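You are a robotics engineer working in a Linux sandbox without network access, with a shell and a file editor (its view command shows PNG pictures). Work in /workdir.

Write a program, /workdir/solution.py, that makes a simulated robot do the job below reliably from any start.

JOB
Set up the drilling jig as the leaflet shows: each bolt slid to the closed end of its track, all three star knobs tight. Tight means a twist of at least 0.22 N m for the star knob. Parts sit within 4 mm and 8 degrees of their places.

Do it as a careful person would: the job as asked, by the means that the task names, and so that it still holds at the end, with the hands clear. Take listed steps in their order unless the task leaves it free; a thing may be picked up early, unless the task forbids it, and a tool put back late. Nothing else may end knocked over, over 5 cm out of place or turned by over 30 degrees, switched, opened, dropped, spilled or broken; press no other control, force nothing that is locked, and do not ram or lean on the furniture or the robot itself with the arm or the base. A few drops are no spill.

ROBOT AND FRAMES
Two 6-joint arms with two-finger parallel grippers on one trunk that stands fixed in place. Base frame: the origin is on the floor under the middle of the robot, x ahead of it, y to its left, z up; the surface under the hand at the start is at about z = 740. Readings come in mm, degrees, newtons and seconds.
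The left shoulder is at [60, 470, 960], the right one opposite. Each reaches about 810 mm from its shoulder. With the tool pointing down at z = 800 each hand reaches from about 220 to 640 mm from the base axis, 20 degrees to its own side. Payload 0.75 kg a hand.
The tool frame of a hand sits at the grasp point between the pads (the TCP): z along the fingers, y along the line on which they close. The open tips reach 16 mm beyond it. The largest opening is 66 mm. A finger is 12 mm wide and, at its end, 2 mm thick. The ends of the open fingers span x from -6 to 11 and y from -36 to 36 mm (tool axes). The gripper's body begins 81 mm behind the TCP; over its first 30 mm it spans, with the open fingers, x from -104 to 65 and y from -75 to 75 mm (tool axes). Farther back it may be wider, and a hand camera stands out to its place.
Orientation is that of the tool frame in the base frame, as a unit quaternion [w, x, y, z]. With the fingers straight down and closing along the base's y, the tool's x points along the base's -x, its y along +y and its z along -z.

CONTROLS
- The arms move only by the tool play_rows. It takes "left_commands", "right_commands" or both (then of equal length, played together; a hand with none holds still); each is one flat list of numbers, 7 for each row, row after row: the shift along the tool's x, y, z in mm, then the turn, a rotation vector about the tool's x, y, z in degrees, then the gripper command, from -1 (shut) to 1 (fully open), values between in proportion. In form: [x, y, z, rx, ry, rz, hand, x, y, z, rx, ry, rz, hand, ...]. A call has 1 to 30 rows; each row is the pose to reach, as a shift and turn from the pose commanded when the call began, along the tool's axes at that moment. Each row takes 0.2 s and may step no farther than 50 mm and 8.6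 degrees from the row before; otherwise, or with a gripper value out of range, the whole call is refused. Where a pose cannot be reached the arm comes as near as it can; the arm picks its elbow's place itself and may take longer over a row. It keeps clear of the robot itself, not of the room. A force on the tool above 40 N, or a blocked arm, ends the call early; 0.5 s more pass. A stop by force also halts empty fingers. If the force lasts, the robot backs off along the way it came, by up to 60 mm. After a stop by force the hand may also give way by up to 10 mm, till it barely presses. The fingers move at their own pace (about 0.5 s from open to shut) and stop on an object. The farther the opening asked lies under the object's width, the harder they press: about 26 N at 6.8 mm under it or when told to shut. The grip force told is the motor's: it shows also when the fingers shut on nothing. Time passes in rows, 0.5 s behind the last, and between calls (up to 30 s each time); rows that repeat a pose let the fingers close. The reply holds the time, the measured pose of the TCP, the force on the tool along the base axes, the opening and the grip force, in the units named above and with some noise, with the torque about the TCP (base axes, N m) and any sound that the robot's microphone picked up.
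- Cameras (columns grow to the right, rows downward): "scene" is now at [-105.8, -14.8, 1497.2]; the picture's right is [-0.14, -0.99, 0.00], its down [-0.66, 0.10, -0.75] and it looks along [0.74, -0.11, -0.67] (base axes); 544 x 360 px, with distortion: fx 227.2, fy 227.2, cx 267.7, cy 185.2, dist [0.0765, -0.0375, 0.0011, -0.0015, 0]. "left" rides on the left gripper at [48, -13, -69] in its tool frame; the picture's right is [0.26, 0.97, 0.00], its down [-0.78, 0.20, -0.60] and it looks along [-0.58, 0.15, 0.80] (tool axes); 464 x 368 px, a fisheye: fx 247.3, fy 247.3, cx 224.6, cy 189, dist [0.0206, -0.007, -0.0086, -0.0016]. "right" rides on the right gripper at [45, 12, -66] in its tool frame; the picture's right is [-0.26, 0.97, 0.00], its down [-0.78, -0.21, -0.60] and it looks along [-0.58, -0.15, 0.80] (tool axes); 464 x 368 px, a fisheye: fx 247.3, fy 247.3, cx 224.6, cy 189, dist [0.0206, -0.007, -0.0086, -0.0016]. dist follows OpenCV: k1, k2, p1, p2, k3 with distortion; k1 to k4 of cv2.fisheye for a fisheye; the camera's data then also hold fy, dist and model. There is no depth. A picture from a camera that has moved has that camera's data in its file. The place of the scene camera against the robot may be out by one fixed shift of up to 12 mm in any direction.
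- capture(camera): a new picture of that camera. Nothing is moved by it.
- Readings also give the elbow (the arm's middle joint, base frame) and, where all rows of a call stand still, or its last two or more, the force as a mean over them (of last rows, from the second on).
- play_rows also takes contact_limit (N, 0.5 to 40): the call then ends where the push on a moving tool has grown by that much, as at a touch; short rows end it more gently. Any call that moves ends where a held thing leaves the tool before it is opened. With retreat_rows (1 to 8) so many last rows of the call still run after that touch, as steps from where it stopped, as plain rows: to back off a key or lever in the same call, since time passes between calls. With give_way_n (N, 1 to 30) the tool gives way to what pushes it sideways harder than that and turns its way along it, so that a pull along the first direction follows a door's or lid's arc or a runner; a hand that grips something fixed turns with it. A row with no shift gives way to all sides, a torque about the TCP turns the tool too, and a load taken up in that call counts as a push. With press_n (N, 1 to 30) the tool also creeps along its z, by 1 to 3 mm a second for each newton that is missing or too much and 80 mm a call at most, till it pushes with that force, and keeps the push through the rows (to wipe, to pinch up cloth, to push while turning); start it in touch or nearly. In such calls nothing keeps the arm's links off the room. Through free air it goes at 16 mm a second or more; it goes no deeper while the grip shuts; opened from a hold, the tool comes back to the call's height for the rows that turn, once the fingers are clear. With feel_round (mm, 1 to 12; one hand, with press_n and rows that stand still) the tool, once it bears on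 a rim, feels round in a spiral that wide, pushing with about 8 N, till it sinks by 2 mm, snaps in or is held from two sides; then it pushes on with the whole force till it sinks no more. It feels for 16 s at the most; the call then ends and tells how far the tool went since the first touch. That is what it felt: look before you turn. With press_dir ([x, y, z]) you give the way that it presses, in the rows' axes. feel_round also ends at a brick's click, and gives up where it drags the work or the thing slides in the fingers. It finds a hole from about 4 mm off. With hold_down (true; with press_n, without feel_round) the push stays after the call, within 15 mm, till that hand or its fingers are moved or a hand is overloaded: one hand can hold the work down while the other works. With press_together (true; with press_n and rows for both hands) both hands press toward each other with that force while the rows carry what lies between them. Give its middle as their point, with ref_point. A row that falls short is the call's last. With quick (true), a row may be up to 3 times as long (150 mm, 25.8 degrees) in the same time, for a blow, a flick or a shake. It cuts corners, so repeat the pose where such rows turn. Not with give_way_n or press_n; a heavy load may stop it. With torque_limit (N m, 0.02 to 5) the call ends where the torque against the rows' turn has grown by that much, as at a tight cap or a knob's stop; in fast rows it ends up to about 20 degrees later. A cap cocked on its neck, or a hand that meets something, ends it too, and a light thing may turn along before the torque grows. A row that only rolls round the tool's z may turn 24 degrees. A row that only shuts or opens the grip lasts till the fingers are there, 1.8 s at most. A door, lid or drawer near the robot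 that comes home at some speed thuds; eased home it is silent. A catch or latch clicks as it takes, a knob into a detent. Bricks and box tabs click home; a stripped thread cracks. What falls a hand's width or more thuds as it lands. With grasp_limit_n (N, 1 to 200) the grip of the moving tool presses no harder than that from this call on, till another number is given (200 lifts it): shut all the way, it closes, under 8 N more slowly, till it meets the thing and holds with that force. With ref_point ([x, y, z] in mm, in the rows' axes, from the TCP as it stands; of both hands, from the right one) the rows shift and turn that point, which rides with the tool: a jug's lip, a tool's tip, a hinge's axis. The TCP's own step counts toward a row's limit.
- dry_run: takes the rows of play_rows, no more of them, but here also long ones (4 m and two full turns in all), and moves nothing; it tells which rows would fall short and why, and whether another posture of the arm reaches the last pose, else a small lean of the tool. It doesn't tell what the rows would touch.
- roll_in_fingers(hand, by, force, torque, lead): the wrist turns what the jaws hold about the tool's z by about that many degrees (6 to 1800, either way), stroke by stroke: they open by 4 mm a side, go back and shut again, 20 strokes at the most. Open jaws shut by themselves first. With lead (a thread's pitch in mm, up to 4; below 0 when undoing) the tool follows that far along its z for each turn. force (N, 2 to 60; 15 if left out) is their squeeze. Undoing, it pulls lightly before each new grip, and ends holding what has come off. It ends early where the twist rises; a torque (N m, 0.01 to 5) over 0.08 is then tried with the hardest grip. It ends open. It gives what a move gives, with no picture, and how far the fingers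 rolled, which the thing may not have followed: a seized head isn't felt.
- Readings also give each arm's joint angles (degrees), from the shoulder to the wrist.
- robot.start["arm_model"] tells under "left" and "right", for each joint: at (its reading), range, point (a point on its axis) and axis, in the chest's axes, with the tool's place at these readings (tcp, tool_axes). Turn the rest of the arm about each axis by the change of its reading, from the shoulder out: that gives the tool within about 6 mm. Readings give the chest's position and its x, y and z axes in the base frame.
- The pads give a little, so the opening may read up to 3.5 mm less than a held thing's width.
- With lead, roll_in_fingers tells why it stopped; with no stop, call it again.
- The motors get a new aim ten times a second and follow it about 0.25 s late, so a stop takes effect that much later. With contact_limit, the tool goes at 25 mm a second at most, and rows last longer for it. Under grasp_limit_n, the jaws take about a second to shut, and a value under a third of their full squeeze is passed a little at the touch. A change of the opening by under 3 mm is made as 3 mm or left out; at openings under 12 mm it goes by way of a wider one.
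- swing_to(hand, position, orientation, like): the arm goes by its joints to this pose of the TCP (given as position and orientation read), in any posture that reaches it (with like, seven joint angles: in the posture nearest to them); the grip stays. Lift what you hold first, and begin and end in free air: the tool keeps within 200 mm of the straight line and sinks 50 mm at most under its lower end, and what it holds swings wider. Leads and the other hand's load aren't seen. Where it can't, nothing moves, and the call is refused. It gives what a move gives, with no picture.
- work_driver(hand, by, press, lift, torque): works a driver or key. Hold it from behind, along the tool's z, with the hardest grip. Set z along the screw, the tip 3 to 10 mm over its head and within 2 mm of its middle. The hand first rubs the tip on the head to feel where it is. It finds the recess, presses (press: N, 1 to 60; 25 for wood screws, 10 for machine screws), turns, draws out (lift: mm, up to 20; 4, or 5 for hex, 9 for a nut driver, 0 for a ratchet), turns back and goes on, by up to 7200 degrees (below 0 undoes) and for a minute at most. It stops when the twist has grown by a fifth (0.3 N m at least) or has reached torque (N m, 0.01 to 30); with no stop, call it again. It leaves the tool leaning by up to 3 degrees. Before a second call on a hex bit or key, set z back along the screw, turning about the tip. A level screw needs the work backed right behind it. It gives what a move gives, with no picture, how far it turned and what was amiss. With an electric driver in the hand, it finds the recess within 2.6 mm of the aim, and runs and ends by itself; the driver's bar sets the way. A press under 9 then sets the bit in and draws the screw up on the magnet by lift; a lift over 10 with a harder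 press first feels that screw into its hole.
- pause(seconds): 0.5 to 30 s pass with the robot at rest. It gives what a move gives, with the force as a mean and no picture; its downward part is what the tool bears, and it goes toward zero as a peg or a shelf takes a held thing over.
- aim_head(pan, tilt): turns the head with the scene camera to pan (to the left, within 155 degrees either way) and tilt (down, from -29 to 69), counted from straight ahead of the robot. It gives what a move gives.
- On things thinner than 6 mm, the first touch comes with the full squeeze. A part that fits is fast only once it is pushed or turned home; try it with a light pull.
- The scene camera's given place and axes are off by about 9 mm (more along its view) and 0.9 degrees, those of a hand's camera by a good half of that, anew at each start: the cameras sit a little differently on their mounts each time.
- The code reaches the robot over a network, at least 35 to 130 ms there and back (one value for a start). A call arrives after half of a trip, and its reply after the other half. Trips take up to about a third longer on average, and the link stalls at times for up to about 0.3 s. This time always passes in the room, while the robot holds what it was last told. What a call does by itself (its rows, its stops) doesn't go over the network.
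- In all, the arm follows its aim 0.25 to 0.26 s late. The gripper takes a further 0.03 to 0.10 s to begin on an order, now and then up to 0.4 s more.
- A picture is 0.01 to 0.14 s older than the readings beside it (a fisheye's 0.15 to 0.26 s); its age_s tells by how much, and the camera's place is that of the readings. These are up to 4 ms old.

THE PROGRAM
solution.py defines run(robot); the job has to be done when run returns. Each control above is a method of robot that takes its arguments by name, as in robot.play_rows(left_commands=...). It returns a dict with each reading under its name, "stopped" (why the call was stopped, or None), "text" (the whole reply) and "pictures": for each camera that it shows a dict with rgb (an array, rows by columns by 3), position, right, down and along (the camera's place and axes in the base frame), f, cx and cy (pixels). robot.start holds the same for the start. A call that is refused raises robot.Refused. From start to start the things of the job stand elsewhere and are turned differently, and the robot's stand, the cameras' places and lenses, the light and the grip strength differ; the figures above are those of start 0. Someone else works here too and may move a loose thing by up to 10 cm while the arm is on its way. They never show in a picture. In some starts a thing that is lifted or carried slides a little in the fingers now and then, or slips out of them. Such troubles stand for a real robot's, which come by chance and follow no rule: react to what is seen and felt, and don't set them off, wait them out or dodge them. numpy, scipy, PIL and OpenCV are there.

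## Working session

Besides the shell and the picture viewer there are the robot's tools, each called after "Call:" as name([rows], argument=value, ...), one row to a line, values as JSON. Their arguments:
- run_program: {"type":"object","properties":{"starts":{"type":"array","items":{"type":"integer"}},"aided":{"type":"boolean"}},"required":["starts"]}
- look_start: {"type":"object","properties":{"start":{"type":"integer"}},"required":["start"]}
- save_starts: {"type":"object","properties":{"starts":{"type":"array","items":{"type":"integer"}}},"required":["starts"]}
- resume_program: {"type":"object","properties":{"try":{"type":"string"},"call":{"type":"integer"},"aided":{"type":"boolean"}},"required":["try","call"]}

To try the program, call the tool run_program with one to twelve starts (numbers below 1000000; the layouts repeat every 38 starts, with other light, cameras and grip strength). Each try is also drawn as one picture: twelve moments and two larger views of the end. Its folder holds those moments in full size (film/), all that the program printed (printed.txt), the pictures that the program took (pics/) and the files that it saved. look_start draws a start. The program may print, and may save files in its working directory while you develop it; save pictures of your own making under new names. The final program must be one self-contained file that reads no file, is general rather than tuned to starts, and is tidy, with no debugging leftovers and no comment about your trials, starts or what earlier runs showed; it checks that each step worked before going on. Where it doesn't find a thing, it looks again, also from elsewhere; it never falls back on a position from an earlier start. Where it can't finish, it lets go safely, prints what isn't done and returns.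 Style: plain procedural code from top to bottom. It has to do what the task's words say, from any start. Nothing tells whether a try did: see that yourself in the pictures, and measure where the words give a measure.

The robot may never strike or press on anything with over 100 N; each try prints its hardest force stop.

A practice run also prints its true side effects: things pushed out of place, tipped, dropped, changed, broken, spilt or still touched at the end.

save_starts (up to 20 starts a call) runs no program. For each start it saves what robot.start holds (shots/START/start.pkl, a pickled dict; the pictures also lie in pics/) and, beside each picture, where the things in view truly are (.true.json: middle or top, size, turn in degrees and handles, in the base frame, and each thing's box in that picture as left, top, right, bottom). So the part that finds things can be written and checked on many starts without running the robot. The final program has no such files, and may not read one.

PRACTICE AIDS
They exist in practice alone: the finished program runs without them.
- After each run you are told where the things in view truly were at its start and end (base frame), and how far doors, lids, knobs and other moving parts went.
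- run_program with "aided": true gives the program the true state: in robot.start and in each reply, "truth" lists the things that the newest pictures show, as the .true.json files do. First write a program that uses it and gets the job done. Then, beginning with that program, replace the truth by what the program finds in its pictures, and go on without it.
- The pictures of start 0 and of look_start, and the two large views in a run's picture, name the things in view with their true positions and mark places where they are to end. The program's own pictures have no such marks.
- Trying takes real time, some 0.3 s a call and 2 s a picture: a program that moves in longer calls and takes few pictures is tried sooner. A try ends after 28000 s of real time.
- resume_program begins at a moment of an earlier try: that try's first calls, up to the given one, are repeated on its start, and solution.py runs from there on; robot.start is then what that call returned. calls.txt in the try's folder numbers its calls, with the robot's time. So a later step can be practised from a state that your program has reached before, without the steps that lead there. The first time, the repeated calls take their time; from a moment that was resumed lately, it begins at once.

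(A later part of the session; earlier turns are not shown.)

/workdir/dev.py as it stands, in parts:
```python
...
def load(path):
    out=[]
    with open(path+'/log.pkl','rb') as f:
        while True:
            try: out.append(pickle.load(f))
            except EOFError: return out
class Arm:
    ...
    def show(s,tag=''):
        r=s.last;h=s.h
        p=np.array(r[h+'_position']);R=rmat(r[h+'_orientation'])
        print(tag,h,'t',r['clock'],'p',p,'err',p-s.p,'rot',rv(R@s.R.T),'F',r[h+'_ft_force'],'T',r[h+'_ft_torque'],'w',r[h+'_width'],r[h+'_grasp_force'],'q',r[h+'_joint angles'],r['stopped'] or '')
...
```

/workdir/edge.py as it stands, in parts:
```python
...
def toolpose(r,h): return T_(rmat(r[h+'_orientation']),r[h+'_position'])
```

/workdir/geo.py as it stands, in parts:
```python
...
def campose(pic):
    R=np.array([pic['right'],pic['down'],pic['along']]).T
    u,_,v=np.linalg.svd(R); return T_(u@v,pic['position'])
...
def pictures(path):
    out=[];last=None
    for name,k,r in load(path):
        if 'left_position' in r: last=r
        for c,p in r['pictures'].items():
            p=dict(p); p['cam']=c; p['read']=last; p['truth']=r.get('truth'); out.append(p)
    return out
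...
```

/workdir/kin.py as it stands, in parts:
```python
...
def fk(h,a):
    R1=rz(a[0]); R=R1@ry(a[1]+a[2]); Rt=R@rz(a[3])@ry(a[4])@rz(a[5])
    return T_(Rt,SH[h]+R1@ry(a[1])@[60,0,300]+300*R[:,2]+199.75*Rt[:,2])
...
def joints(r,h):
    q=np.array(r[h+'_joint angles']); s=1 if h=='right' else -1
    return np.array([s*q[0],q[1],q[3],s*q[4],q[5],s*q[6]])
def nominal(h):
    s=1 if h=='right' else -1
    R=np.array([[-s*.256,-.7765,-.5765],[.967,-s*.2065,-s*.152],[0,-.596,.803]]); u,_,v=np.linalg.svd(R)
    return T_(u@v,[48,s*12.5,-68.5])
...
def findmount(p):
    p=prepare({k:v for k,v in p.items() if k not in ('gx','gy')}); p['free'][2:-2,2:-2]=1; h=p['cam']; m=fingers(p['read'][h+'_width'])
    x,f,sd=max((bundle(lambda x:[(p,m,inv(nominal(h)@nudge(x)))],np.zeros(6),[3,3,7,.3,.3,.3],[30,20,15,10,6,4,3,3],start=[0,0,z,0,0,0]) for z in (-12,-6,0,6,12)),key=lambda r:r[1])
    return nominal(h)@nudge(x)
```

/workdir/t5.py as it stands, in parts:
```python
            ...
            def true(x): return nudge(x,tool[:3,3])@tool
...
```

View /workdir/tmp/a.png

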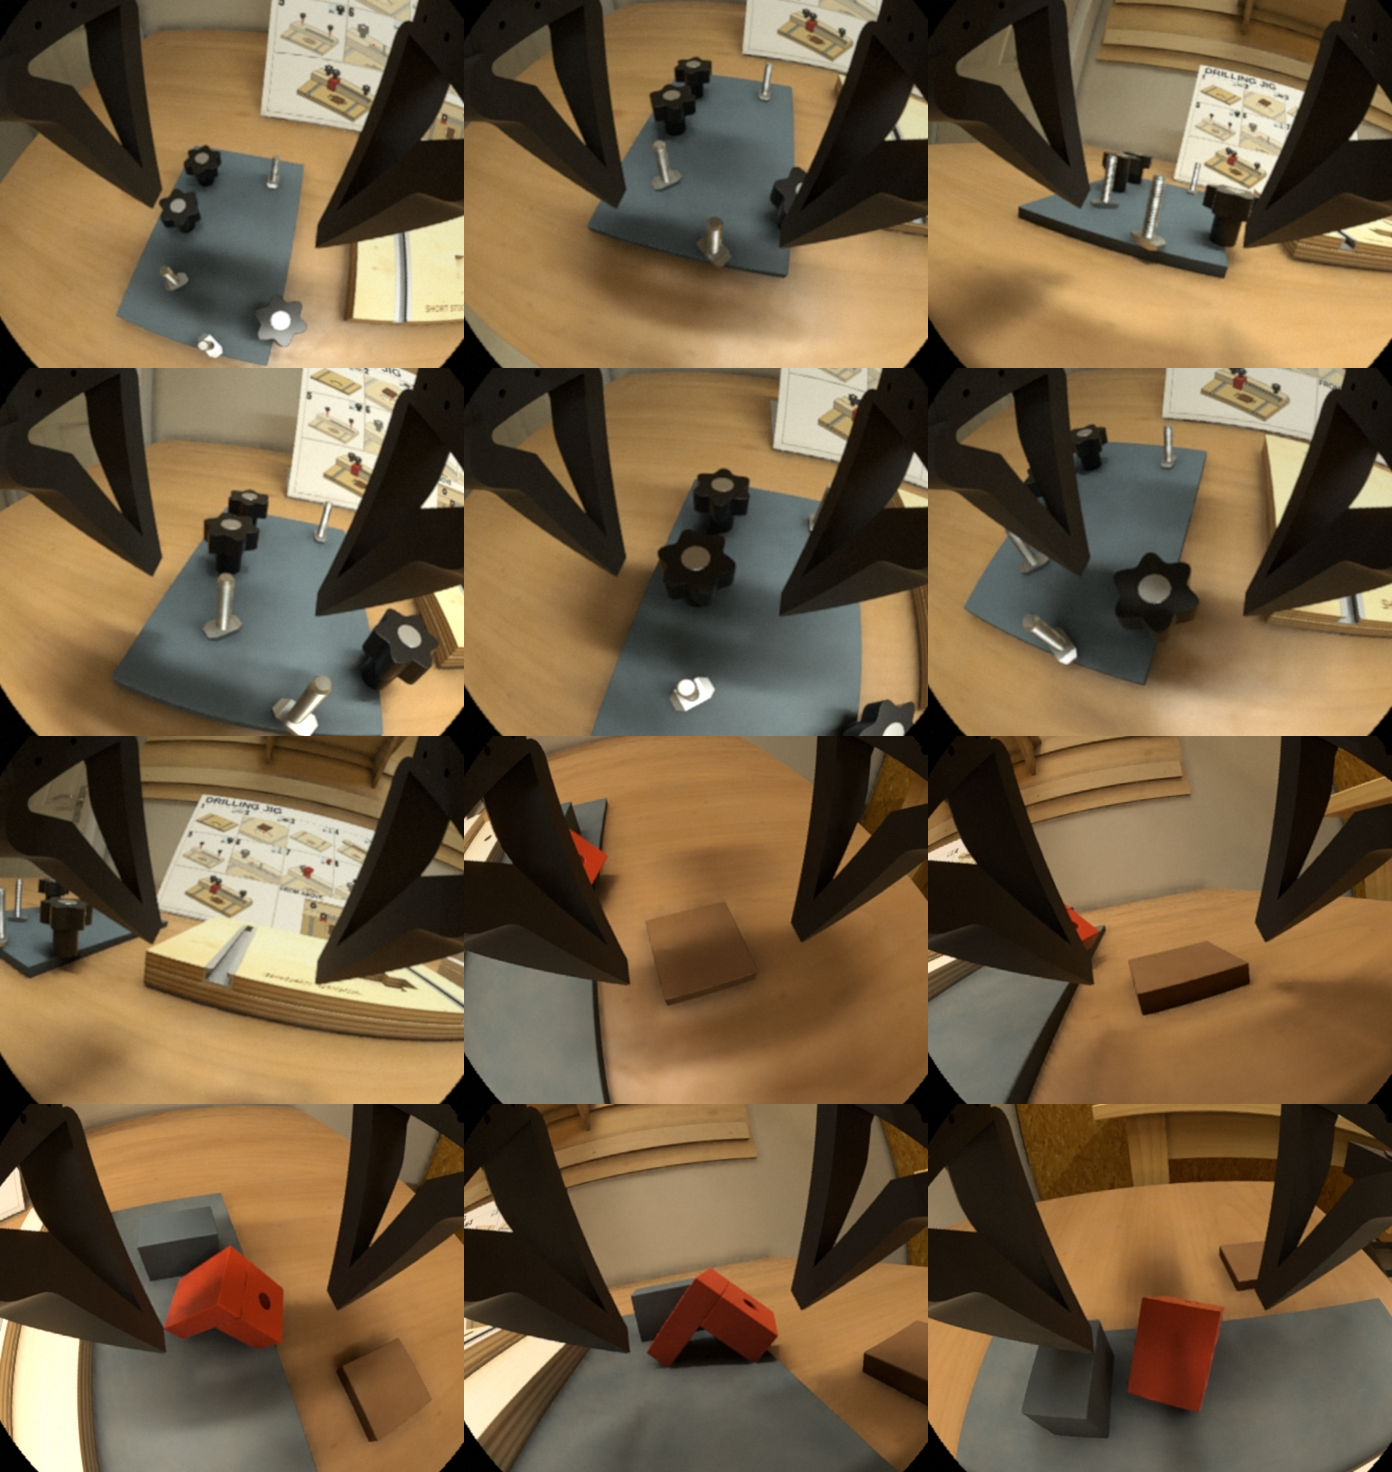

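```bash
cd /workdir; cat > t8.py <<'E'
from kin import *
np.set_printoptions(precision=2)
rec=pickle.load(open('runs/010_start1/rec.pkl','rb'))
h='left'
for d,ho,c,r in rec[:34]+rec[-8:]:
    T=toolpose(r,h); q=joints(r,h); F=fk(h,q)
    print(d,ho,'cmd-q',c[h]-q,'pos',(fk(h,c[h])-T)[:3,3],'fk(q)-read',(F-T)[:3,3],rv(F[:3,:3]@T[:3,:3].T))
print(r['left_orientation'],r['left_position'],r['left_joint angles'],r['clock'],rec[-2][3]['clock'])
L=load('runs/010_start1'); p=[x for x in L if x[0]=='capture'][0][2]['pictures']['left']; print({k:v for k,v in p.items() if k!='rgb'})
print(L[0][2]['arm_model']['left'])
E
python t8.py
```

```text
8 0 cmd-q [ 0.28 -0.32 -1.27  0.4   0.25  0.3 ] pos [7.88 0.69 9.12] fk(q)-read [ 0.48 -0.05 -0.46] [-0.04  0.01 -0.1 ]
7 0 cmd-q [ 0.22 -0.58 -0.77  0.2  -0.35  0.1 ] pos [6.83 0.45 9.25] fk(q)-read [ 0.18  0.59 -0.17] [ 0.12  0.09 -0.07]
0 0 cmd-q [ 0.22 -0.68 -0.67  0.2  -0.35  0.1 ] pos [6.53 0.25 9.15] fk(q)-read [ 0.23  0.23 -0.65] [-0.02  0.01  0.03]
0 5 cmd-q [ 0.22 -0.68 -0.57  0.2  -0.45  0.1 ] pos [6.33 0.05 9.05] fk(q)-read [ 0.21 -0.03 -0.26] [0.12 0.09 0.04]
1 0 cmd-q [ 0.34 -0.56 -0.77  0.1   0.05  0.2 ] pos [5.7  1.1  8.69] fk(q)-read [ 0.06 -0.11 -0.41] [ 0.13  0.08 -0.05]
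1 0 cmd-q [ 0.16 -0.54 -0.77  0.3  -0.05 -0.1 ] pos [6.25 0.25 9.43] fk(q)-read [0.68 0.1  0.44] [ 0.05 -0.04 -0.08]
1 0 cmd-q [ 0.28 -0.62 -0.87  0.3  -0.05  0.3 ] pos [6.71 0.71 9.77] fk(q)-read [ 0.13 -0.19 -0.44] [-0.03  0.13 -0.07]
1 0 cmd-q [ 0.3  -0.5  -0.87  0.3  -0.25  0.2 ] pos [7.05 0.28 9.03] fk(q)-read [-0.03 -0.59 -0.16] [-0.04  0.07 -0.05]
1 0 cmd-q [ 0.22 -0.38 -0.97  0.3   0.05  0.2 ] pos [6.7  0.75 8.89] fk(q)-read [0.5  0.22 0.34] [-0.01 -0.05  0.01]
1 0 cmd-q [ 0.34 -0.66 -0.67  0.2  -0.35  0.2 ] pos [6.93 0.82 9.46] fk(q)-read [ 0.32 -0.3  -0.1 ] [ 0.   -0.05 -0.03]
1 0 cmd-q [ 0.36 -0.54 -0.87  0.2   0.15  0.2 ] pos [6.17 1.3  9.13] fk(q)-read [ 0.26 -0.41 -0.26] [-0.06  0.   -0.05]
1 0 cmd-q [ 0.38 -0.52 -0.97  0.1  -0.05  0.1 ] pos [7.19 0.59 9.82] fk(q)-read [ 0.28 -0.53  0.09] [-0.05  0.04 -0.06]
-1 0 cmd-q [ 0.26 -0.74 -0.67 -0.2  -0.15 -0.2 ] pos [ 5.27 -0.8   9.63] fk(q)-read [-0.04 -0.37 -0.45] [ 0.04  0.03 -0.12]
-1 0 cmd-q [ 0.14 -0.86 -0.47  0.2  -0.25 -0.2 ] pos [ 5.13 -0.78  9.86] fk(q)-read [ 0.15 -0.67 -0.44] [0.06 0.1  0.03]
-1 0 cmd-q [ 0.02 -0.98 -0.27 -0.1  -0.45 -0.3 ] pos [ 4.   -2.45  9.89] fk(q)-read [-0.03 -0.51 -0.42] [ 0.03  0.11 -0.05]
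-1 0 cmd-q [-0.1  -1.1  -0.17 -0.2   0.05 -0.4 ] pos [ 1.85 -2.62 10.33] fk(q)-read [ 0.23 -0.26 -0.4 ] [ 0.08  0.09 -0.09]
-1 0 cmd-q [-0.22 -1.22 -0.17 -0.2  -0.05 -0.2 ] pos [ 1.71 -4.09 11.37] fk(q)-read [-0.03 -0.49 -0.46] [-0.04  0.01 -0.02]
-1 0 cmd-q [-0.34 -1.34  0.03  0.   -0.15 -0.4 ] pos [ 1.45 -3.95 11.73] fk(q)-read [ 0.35 -0.11 -0.24] [ 0.06  0.05 -0.02]
-1 0 cmd-q [-0.26 -1.46  0.13 -0.2  -0.35 -0.2 ] pos [ 1.3  -4.3  11.69] fk(q)-read [-0.11 -0.4  -0.85] [ 0.04  0.04 -0.08]
-1 0 cmd-q [-0.38 -1.58  0.03  0.1  -0.15 -0.6 ] pos [ 1.43 -4.45 13.65] fk(q)-read [-0.  -0.4 -0.5] [ 0.05  0.14 -0.01]
-1 0 cmd-q [-0.3  -1.7  -0.57 -0.1   0.35 -0.3 ] pos [ 2.87 -4.99 17.33] fk(q)-read [-0.19 -0.42 -0.8 ] [ 0.11  0.11 -0.  ]
-1 0 cmd-q [-0.32 -1.72 -0.37 -0.2   0.05 -0.2 ] pos [ 3.   -4.93 17.41] fk(q)-read [0.19 0.12 0.05] [-0.02  0.05 -0.04]
-1 0 cmd-q [-0.24 -1.84 -0.17 -0.2  -0.25 -0.1 ] pos [ 3.52 -4.86 17.6 ] fk(q)-read [ 0.33 -0.38  0.09] [0.01 0.06 0.02]
-1 0 cmd-q [-0.36 -1.96 -0.17  0.   -0.15 -0.3 ] pos [ 3.14 -4.58 18.29] fk(q)-read [ 0.24  0.27 -0.3 ] [0.08 0.02 0.05]
-1 0 cmd-q [-0.28 -2.08  0.03 -0.3  -0.25 -0.1 ] pos [ 2.86 -4.8  18.4 ] fk(q)-read [ 0.58  0.02 -0.24] [ 0.01  0.06 -0.05]
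-1 0 cmd-q [-0.3  -2.1   0.03  0.1  -0.25 -0.4 ] pos [ 2.47 -4.51 18.61] fk(q)-read [-0.27 -0.62 -0.27] [ 0.02  0.07 -0.01]
-1 0 cmd-q [-0.22 -2.12  0.03 -0.3  -0.15 -0.  ] pos [ 2.58 -3.91 19.02] fk(q)-read [0.37 0.29 0.04] [-0.03 -0.01  0.04]
-1 0 cmd-q [-0.24 -2.14  0.03  0.1  -0.25 -0.5 ] pos [ 2.88 -3.71 18.55] fk(q)-read [-0.1  -0.29 -0.7 ] [ 0.05  0.09 -0.11]
-1 0 cmd-q [-0.26 -2.06 -0.17 -0.2  -0.05 -0.1 ] pos [ 3.28 -4.4  18.98] fk(q)-read [ 0.52  0.11 -0.5 ] [0.02 0.03 0.09]
-1 0 cmd-q [-0.28 -1.98 -0.27 -0.1   0.05 -0.1 ] pos [ 2.58 -4.68 18.52] fk(q)-read [-0.29 -0.26 -0.74] [ 0.07  0.13 -0.06]
-1 0 cmd-q [-0.1  -2.   -0.07 -0.4  -0.25  0.2 ] pos [ 3.57 -3.56 18.76] fk(q)-read [0.48 0.21 0.25] [-0.06 -0.06 -0.04]
-1 0 cmd-q [-0.12 -2.12  0.13  0.   -0.35 -0.3 ] pos [ 3.26 -3.33 18.61] fk(q)-read [ 0.25 -0.71 -0.  ] [ 0.    0.09 -0.04]
-8 0 cmd-q [-0.18 -2.08 -0.07 -0.2   0.05 -0.4 ] pos [ 2.84 -3.33 18.95] fk(q)-read [ 0.72  0.17 -0.23] [ 0.05 -0.1   0.03]
-7 0 cmd-q [-0.22 -2.12  0.13 -0.1  -0.35 -0.5 ] pos [ 2.28 -3.99 18.53] fk(q)-read [ 0.01 -0.33 -0.22] [-0.01 -0.    0.01]
-3 2 cmd-q [-0.26 -1.96  0.03 -0.3  -0.25 -0.1 ] pos [ 2.35 -5.2  17.62] fk(q)-read [ 0.49 -0.7  -0.16] [ 0.01  0.03 -0.1 ]
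-3 2 cmd-q [-0.12 -2.02  0.03 -0.2  -0.15 -0.1 ] pos [ 2.78 -3.29 17.73] fk(q)-read [ 0.49 -0.28 -0.55] [-0.01  0.04 -0.07]
9 2 cmd-q [ 0.26 -0.84 -1.17  0.4  -0.05 -0.  ] pos [ 8.31 -0.6  13.25] fk(q)-read [-0.26 -0.36 -0.66] [ 0.    0.17 -0.09]
0 0 cmd-q [ 0.26 -0.84 -1.07  0.4  -0.05 -0.  ] pos [ 8.11 -0.6  13.05] fk(q)-read [ 0.04 -0.6  -0.33] [-0.04  0.08 -0.09]
0 0 cmd-q [ 0.16 -0.84 -1.07  0.4  -0.05 -0.  ] pos [ 8.01 -0.6  12.95] fk(q)-read [ 0.33  0.2  -0.43] [-0.04  0.08  0.01]
-9 2 cmd-q [-0.22 -1.92 -0.07  0.   -0.25 -0.2 ] pos [ 3.38 -3.79 17.63] fk(q)-read [ 0.6  -0.18 -0.32] [ 0.08 -0.07 -0.08]
0 0 cmd-q [-0.22 -1.82 -0.17  0.   -0.25 -0.2 ] pos [ 3.48 -3.79 17.53] fk(q)-read [ 0.35 -0.01 -0.05] [-0.03 -0.06 -0.09]
0 0 cmd-q [-0.22 -1.82 -0.17  0.   -0.25 -0.2 ] pos [ 3.58 -3.79 17.53] fk(q)-read [ 0.45 -0.01 -0.05] [-0.03 -0.06 -0.09]
[0.079, 0.161, 0.982, -0.051] [517.5, 232.2, 865.0] [26.3, 31.2, 0.0, 83.3, 3.6, 55.1, 5.8] 66.5 65.7
{'position': array([486.9, 115.4, 856.1]), 'right': array([ 0.4 ,  0.91, -0.06]), 'down': array([ 0.61, -0.21,  0.77]), 'along': array([ 0.69, -0.34, -0.64]), 'f': 247.3, 'cx': 224.6, 'cy': 189.0, 'fy': 247.3, 'dist': array([ 0.02, -0.01, -0.01, -0.  ]), 'model': 'fisheye', 'age_s': 0.185}
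{'at': [31.31, 0.94, 0.0, 104.17, 0.01, 76.01, 31.2], 'range': [[-175.0, 175.0], [-104.0, 70.0], [0.0, 0.0], [2.0, 178.0], [-175.0, 175.0], [-105.0, 126.0], [-175.0, 175.0]], 'point': [[60.0, 470.0, -48.0], [60.0, 470.0, 0.0], [60.0, 470.0, 0.0], [115.1, 436.5, 299.0], [280.1, 336.2, 246.8], [362.5, 286.0, 220.8], [360.8, 287.0, 116.0]], 'axis': [[0.0, 0.0, -1.0], [0.5196, 0.8544, 0.0], [0.0, 0.0, 0.0], [0.5196, 0.8544, 0.0], [-0.8248, 0.5017, 0.2607], [0.5196, 0.8544, -0.0001], [0.0168, -0.0101, 0.9998]], 'slides': [False, False, False, False, False, False, False], 'tcp': [359.3, 288.0, 21.0], 'tool_axes': [[-0.9999, 0.001, 0.016], [0.0012, 0.9999, 0.01], [-0.016, 0.0101, -0.9998]]}
```

```bash
cd /workdir; cat > t9.py <<'E'
import json,numpy as np
for s in range(38):
    seen={}
    for c in ('scene','left','right'):
        for t in json.load(open(f'shots/{s}/pics/000_{c}.true.json'))['things']: seen[(t['name'],tuple(t['centre']))]=t
    f=lambda n:' '.join('(%d,%d,%d%s)'%(t['centre'][0],t['centre'][1],t['yaw'],'/%d'%t['tilt'] if t['tilt']>2 else '') for k,t in seen.items() if k[0]==n)
    print(s,'B',f('jig base'),'F',f('jig fence'),'kb',f('knob board'),'fb',f('fence board'))
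E
python t9.py
cat > solution.py <<'E'
import sys; sys.path.insert(0,'/workdir')
from kin import *
def run(robot):
    robot=Log(robot); H=('left','right')
    A={h:Arm(robot,h) for h in H}
    for h,s in zip(H,(1,-1)): A[h].to([330,s*470,960],DOWN)
    def base(r):
        t=[t for t in r['truth'] if t['name']=='jig base'][0]; return T_(rz(t['yaw']),[*t['centre'][:2],740]),t
    B,t=base(robot.start); a=A['left']
    p=ap(B,[19.7,-84,26+16-8]); R=B[:3,:3]@rz(180)@DOWN
    a.to(p+[0,0,80],R,hold=2); a.show(); a.pic()
    r=a.last; e=a.p-r['left_position']
    a.to(p+e+[0,0,25],hold=2); a.show(); a.pic()
    a.to(p+e+[0,0,-6],hold=2,step=8); a.show(); a.pic()
    a.to(g=-1,hold=5); a.show(); a.pic()
    a.to(a.p+[-130,0,0],step=8,hold=2); a.show(); a.pic(); print(base(robot.capture(camera='scene'))[1])
    for k in range(3):
        B,t=base(robot.capture(camera='scene')); c=B[:3,3]; print(t['centre'],t['yaw'])
        for i in range(2): a.to(c+rz(-12)@(a.p-c),rz(-12)@a.R,step=8,astep=3)
        a.show()
    a.pic(); a.to(g=1,hold=3); a.to(a.p+[0,0,100]); a.to([330,470,960],DOWN); print(base(robot.capture(camera='scene'))[1])
E
```

```text
0 B (531,-34,87) F (483,-289,-178) kb (515,210,-90) fb (503,-375,-92)
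1 B (555,80,-90) F (500,-169,180) kb (515,360,-90) fb 
2 B (548,-3,35) F (550,-269,180) kb (565,260,-90) fb 
3 B (418,74,83) F (450,-169,180) kb (465,360,-90) fb (450,-220,-90)
4 B (547,44,-8) F (546,-216,-161/6) kb (565,260,-90) fb 
5 B (514,125,-177) F (491,-170,179) kb (515,360,-90) fb (490,-220,-91)
6 B (474,27,50) F (500,-219,-180) kb (515,310,-90) fb (500,-270,-90)
7 B (555,80,-90) F (500,-169,180) kb (515,360,-90) fb (500,-220,-90)
8 B (555,72,-176) F (550,-219,-180) kb (565,310,-90) fb (550,-270,-90)
9 B (452,-85,-92) F (504,-320,176) kb (521,212,-94) fb (501,-370,-94)
10 B (511,-37,180) F (500,-219,-180) kb (515,310,-90) fb (500,-270,-90)
11 B (485,-57,124) F (510,-308,-178) kb  fb (488,-370,-84)
12 B (476,-71,-27) F (492,-321,178) kb (515,210,-90) fb (491,-371,-92)
13 B (527,29,89) F (500,-219,-180) kb (515,310,-90) fb (500,-270,-90)
14 B (465,12,89) F (523,-280,-173) kb (515,260,-90) fb (500,-320,-90)
15 B (442,193,172) F (450,-119,-180) kb (467,406,-88) fb (450,-170,-90)
16 B (514,26,-54) F (529,-229,6) kb (515,310,-90) fb (500,-270,-90)
17 B (476,51,-177) F (474,-182,163) kb (515,310,-90) fb (500,-270,-90)
18 B (484,54,34) F (512,-221,178) kb (515,310,-90) fb (510,-271,-92)
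19 B (510,10,99) F (500,-219,180) kb (515,310,-90) fb (500,-270,-90)
20 B (528,46,5) F (500,-169,-180) kb (515,360,-90) fb 
21 B (508,-3,4) F (479,-242,24) kb (515,310,-90) fb (500,-270,-90)
22 B (456,63,-167) F (450,-169,180) kb (465,360,-90) fb (450,-220,-90)
23 B (522,-35,-174) F (550,-269,-180) kb (565,260,-90) fb (550,-320,-90)
24 B (499,25,-109) F (476,-229,4) kb (515,310,-90) fb (500,-270,-90)
25 B (503,-39,160) F (485,-319,176) kb (524,203,-91) fb (482,-370,-94)
26 B (464,-46,-93) F (500,-319,-180) kb (515,210,-90) fb (500,-370,-90)
27 B (506,74,-75) F (530,-176,-172) kb (515,360,-90) fb (500,-220,-90)
28 B (407,160,-2) F (450,-119,180) kb (465,410,-90) fb (450,-170,-90)
29 B (495,34,-165) F (500,-219,-180) kb (515,310,-90) fb (500,-270,-90)
30 B (536,-48,93) F (550,-269,180) kb  fb (550,-320,-90)
31 B (487,42,-92) F (522,-219,171) kb (518,302,-85) fb (514,-269,-99)
32 B (480,77,57) F (500,-169,-180) kb (523,359,-89) fb (500,-220,-90)
33 B (568,31,-120) F (550,-219,180) kb (565,311,-91) fb (550,-270,-90)
34 B (555,80,-90) F (500,-169,180) kb (521,358,-89) fb (500,-220,-90)
35 B (567,80,3) F (543,-219,180) kb (565,310,-90) fb (543,-269,-90)
36 B (574,45,90) F (500,-169,-180) kb (515,378,-85) fb (500,-220,-90)
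37 B (509,-36,171) F (550,-269,180) kb (567,249,-91) fb 
```

Call:
run_program(starts=[1], aided=true)

```text
start 1: the program ran to its end; ended at 35 s after 27 calls; force stops 0; side effects: none; picture: runs/011_start1/film.png
truly, at the start (base frame, mm): jig base middle [555.0, 80.0, 753.0], turned -90.0 degrees; backing insert middle [445.0, -380.0, 745.0], turned 4.0 degrees; jig fence middle [500.0, -169.0, 765.0], turned 180.0 degrees; fence stop middle [516.0, -296.0, 760.0], turned 159.0 degrees; track bolt middle [411.0, 339.0, 769.0], turned -32.0 degrees; track bolt middle [456.0, 385.0, 769.0], turned 44.0 degrees; track bolt middle [590.0, 322.0, 769.0], turned -90.0 degrees; star knob middle [442.0, 292.0, 767.0], turned 83.0 degrees; star knob middle [515.0, 398.0, 767.0], turned 90.0 degrees; star knob middle [574.0, 396.0, 767.0], turned 67.0 degrees; knob board middle [515.0, 360.0, 744.0], turned -90.0 degrees
truly, at the end (base frame, mm): jig base middle [438.0, 107.0, 753.0], turned -142.0 degrees; backing insert middle [445.0, -380.0, 745.0], turned 4.0 degrees; jig fence middle [500.0, -169.0, 765.0], turned 180.0 degrees; fence stop middle [516.0, -296.0, 760.0], turned 159.0 degrees; track bolt middle [411.0, 339.0, 769.0], turned -32.0 degrees; track bolt middle [456.0, 385.0, 769.0], turned 45.0 degrees; track bolt middle [590.0, 323.0, 769.0], turned -90.0 degrees; star knob middle [448.0, 297.0, 767.0], turned 92.0 degrees; star knob middle [515.0, 398.0, 767.0], turned 90.0 degrees; star knob middle [574.0, 396.0, 767.0], turned 67.0 degrees; knob board middle [515.0, 360.0, 744.0], turned -90.0 degrees; fence board middle [500.0, -220.0, 761.0], turned -90.0 degrees
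 left t 7.9 p [473.9  60.6 853.2] err [ 2.9  0.3 -0.8] rot [ 0.2 -0.1 -0.2] F [3.4, -3.0, 1.9] T [0.08, 0.02, -0.09] w 66.0 0.1 q [44.8, 56.7, 0.0, 37.6, -0.2, 85.9, 134.6] 
 left t 9.4 p [474.2  60.3 803.6] err [6.1 0.3 3.8] rot [-0.1 -0.4  0.2] F [-1.1, 2.0, 1.9] T [0.04, 0.07, -0.07] w 66.0 0.1 q [44.8, 58.8, 0.0, 42.9, -0.2, 77.9, 134.8] 
 left t 11.4 p [473.1  60.3 773. ] err [5.  0.3 4.2] rot [-0.2 -0.5  0.2] F [0.5, -0.2, 2.3] T [0.06, 0.05, -0.09] w 66.0 0.0 q [44.8, 61.1, 0.0, 44.5, -0.2, 74.0, 134.9] 
 left t 13.6 p [471.7  60.  772.2] err [3.6 0.  3.4] rot [ 0.  -0.3  0.1] F [4.7, -3.6, 4.2] T [0.23, 0.31, -0.07] w 32.7 21.6 q [44.9, 61.1, 0.0, 44.5, -0.2, 74.1, 135.0] 
 left t 18.2 p [356.1  64.7 772.1] err [18.   4.7  3.3] rot [-0.5 -1.   1.1] F [8.9, -6.7, 4.4] T [-0.01, 0.65, -0.07] w 32.9 21.4 q [54.1, 43.2, 0.0, 80.4, -0.6, 55.4, 145.6] 
{'name': 'jig base', 'centre': [440.0, 85.0, 753.0], 'size': [300.0, 200.0, 26.0], 'yaw': -90.0, 'tilt': 0, 'foot_top_z': [740.0, 766.0]}
[440.0, 85.0, 753.0] -90.0
 left t 21.6 p [338.9  96.2 771.9] err [ 2.2 -7.4  3.1] rot [-0.9 -0.3  1.6] F [5.2, -9.8, 4.6] T [0.24, 0.48, 0.76] w 34.7 21.6 q [53.1, 37.7, 0.0, 91.4, 0.4, 49.9, 120.4] 
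[425.0, 93.0, 753.0] -105.0
 left t 25.2 p [348.7 130.9 771.5] err [ 0.  -7.7  2.7] rot [-0.6  0.   1.7] F [1.9, -7.7, 2.8] T [-0.1, 0.03, 0.78] w 37.5 22.6 q [49.4, 34.9, 0.0, 97.0, 0.6, 47.6, 92.5] 
[430.0, 103.0, 753.0] -120.0
 left t 28.5 p [371.7 163.1 770.8] err [ 1.5 -5.5  2. ] rot [-0.5 -0.2  2.7] F [0.6, -4.0, 1.8] T [-0.3, 0.05, 1.01] w 38.2 21.7 q [44.4, 33.9, 0.0, 99.3, 0.4, 46.3, 65.0] 
{'name': 'jig base', 'centre': [438.0, 107.0, 753.0], 'size': [300.0, 200.0, 26.0], 'yaw': -142.0, 'tilt': 0, 'foot_top_z': [739.0, 767.0]}
```

```bash
cd /workdir; cat > t8.py <<'E'
from kin import *
np.set_printoptions(precision=3)
for run in ('runs/010_start1','runs/010_start7'):
  P=pictures(run)
  print(P[5]['along'].tolist(),P[5]['position'].tolist(),P[5]['dist'].tolist())
  for p in P:
    if p['cam']=='left':
        M=inv(toolpose(p['read'],'left'))@campose(p); print(M[:3,3],rv(M[:3,:3]@nominal('left')[:3,:3].T))
  print('true',findmount(P[[p['cam'] for p in P].index('left')])[:3,3])
L=load('runs/011_start1'); print(L[3][2]['text']); print(L[4][2].keys(),L[4][2]['text'])
E
python t8.py
```

```text
[-0.3275, -0.4751, -0.8167] [568.7, 128.2, 864.9] [0.0206, -0.007, -0.0086, -0.0016]
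[ 48.171 -13.072 -68.299] [ 0.018  0.004 -0.061]
[ 48.327 -13.108 -67.993] [-0.093 -0.026  0.018]
[ 47.67  -13.215 -68.06 ] [-0.032 -0.07  -0.017]
[ 47.042 -12.529 -68.455] [ 0.012 -0.051  0.014]
[ 47.469 -13.179 -68.194] [-0.003  0.005  0.111]
[ 47.837 -13.296 -68.301] [-0.081  0.024 -0.005]
[ 48.137 -13.022 -68.121] [-0.15  -0.089 -0.04 ]
[ 48.057 -12.404 -68.381] [-0.114 -0.069 -0.049]
true [ 47.208 -13.574 -68.858]
[-0.3278, -0.4803, -0.8136] [570.0, 129.7, 867.6] [0.0206, -0.007, -0.0086, -0.0016]
[ 48.379 -12.624 -68.497] [ 0.036 -0.06  -0.03 ]
[ 48.522 -13.043 -68.442] [-0.061 -0.125 -0.107]
[ 47.676 -13.072 -68.498] [-0.05 -0.14 -0.07]
[ 47.07  -12.78  -68.437] [-0.085 -0.154 -0.053]
[ 47.586 -12.87  -68.726] [-0.026 -0.093 -0.076]
[ 47.766 -12.924 -68.956] [-0.021 -0.003 -0.115]
[ 48.12  -12.948 -68.72 ] [ 0.005 -0.005 -0.023]
[ 47.862 -12.094 -68.704] [ 0.019  0.112 -0.013]
true [ 43.379 -13.53  -68.31 ]
clock: 7.9
left_position: [473.9, 60.6, 853.2]
left_orientation: [0.002, -0.706, 0.708, 0.001]
left_ft_force: [3.4, -3.0, 1.9]
left_mean force: [-7.66, 7.97, 0.25]
left_ft_torque: [0.08, 0.02, -0.09]
left_width: 66.0
left_grasp_force: 0.1
left_joint angles: [44.8, 56.7, 0.0, 37.6, -0.2, 85.9, 134.6]
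left_elbow: [260.9, 271.0, 1075.2]
right_position: [331.2, -472.3, 959.5]
right_orientation: [-0.004, -0.002, 1.0, -0.003]
right_ft_force: [6.3, -0.8, 0.5]
right_mean force: [6.11, -0.82, 0.4]
right_ft_torque: [0.03, -0.08, 0.11]
right_width: 66.0
right_grasp_force: 0.1
right_joint angles: [-0.2, -12.7, 0.0, 123.5, -0.4, 69.6, -0.3]
right_elbow: [52.0, -470.1, 1266.1]
left joints allow a turn about the tool's z of: [310.0, -40.0]
chest position: [0.2, 0.0, 960.1]
chest axes: [[1.0, 0.0, 0.0], [0.0, 1.0, 0.0], [0.0, 0.0, 1.0]]
head pan, tilt: [13.0, 51.1]
dict_keys(['stopped', 'text', 'taken', 'truth', 'pictures']) taken
```

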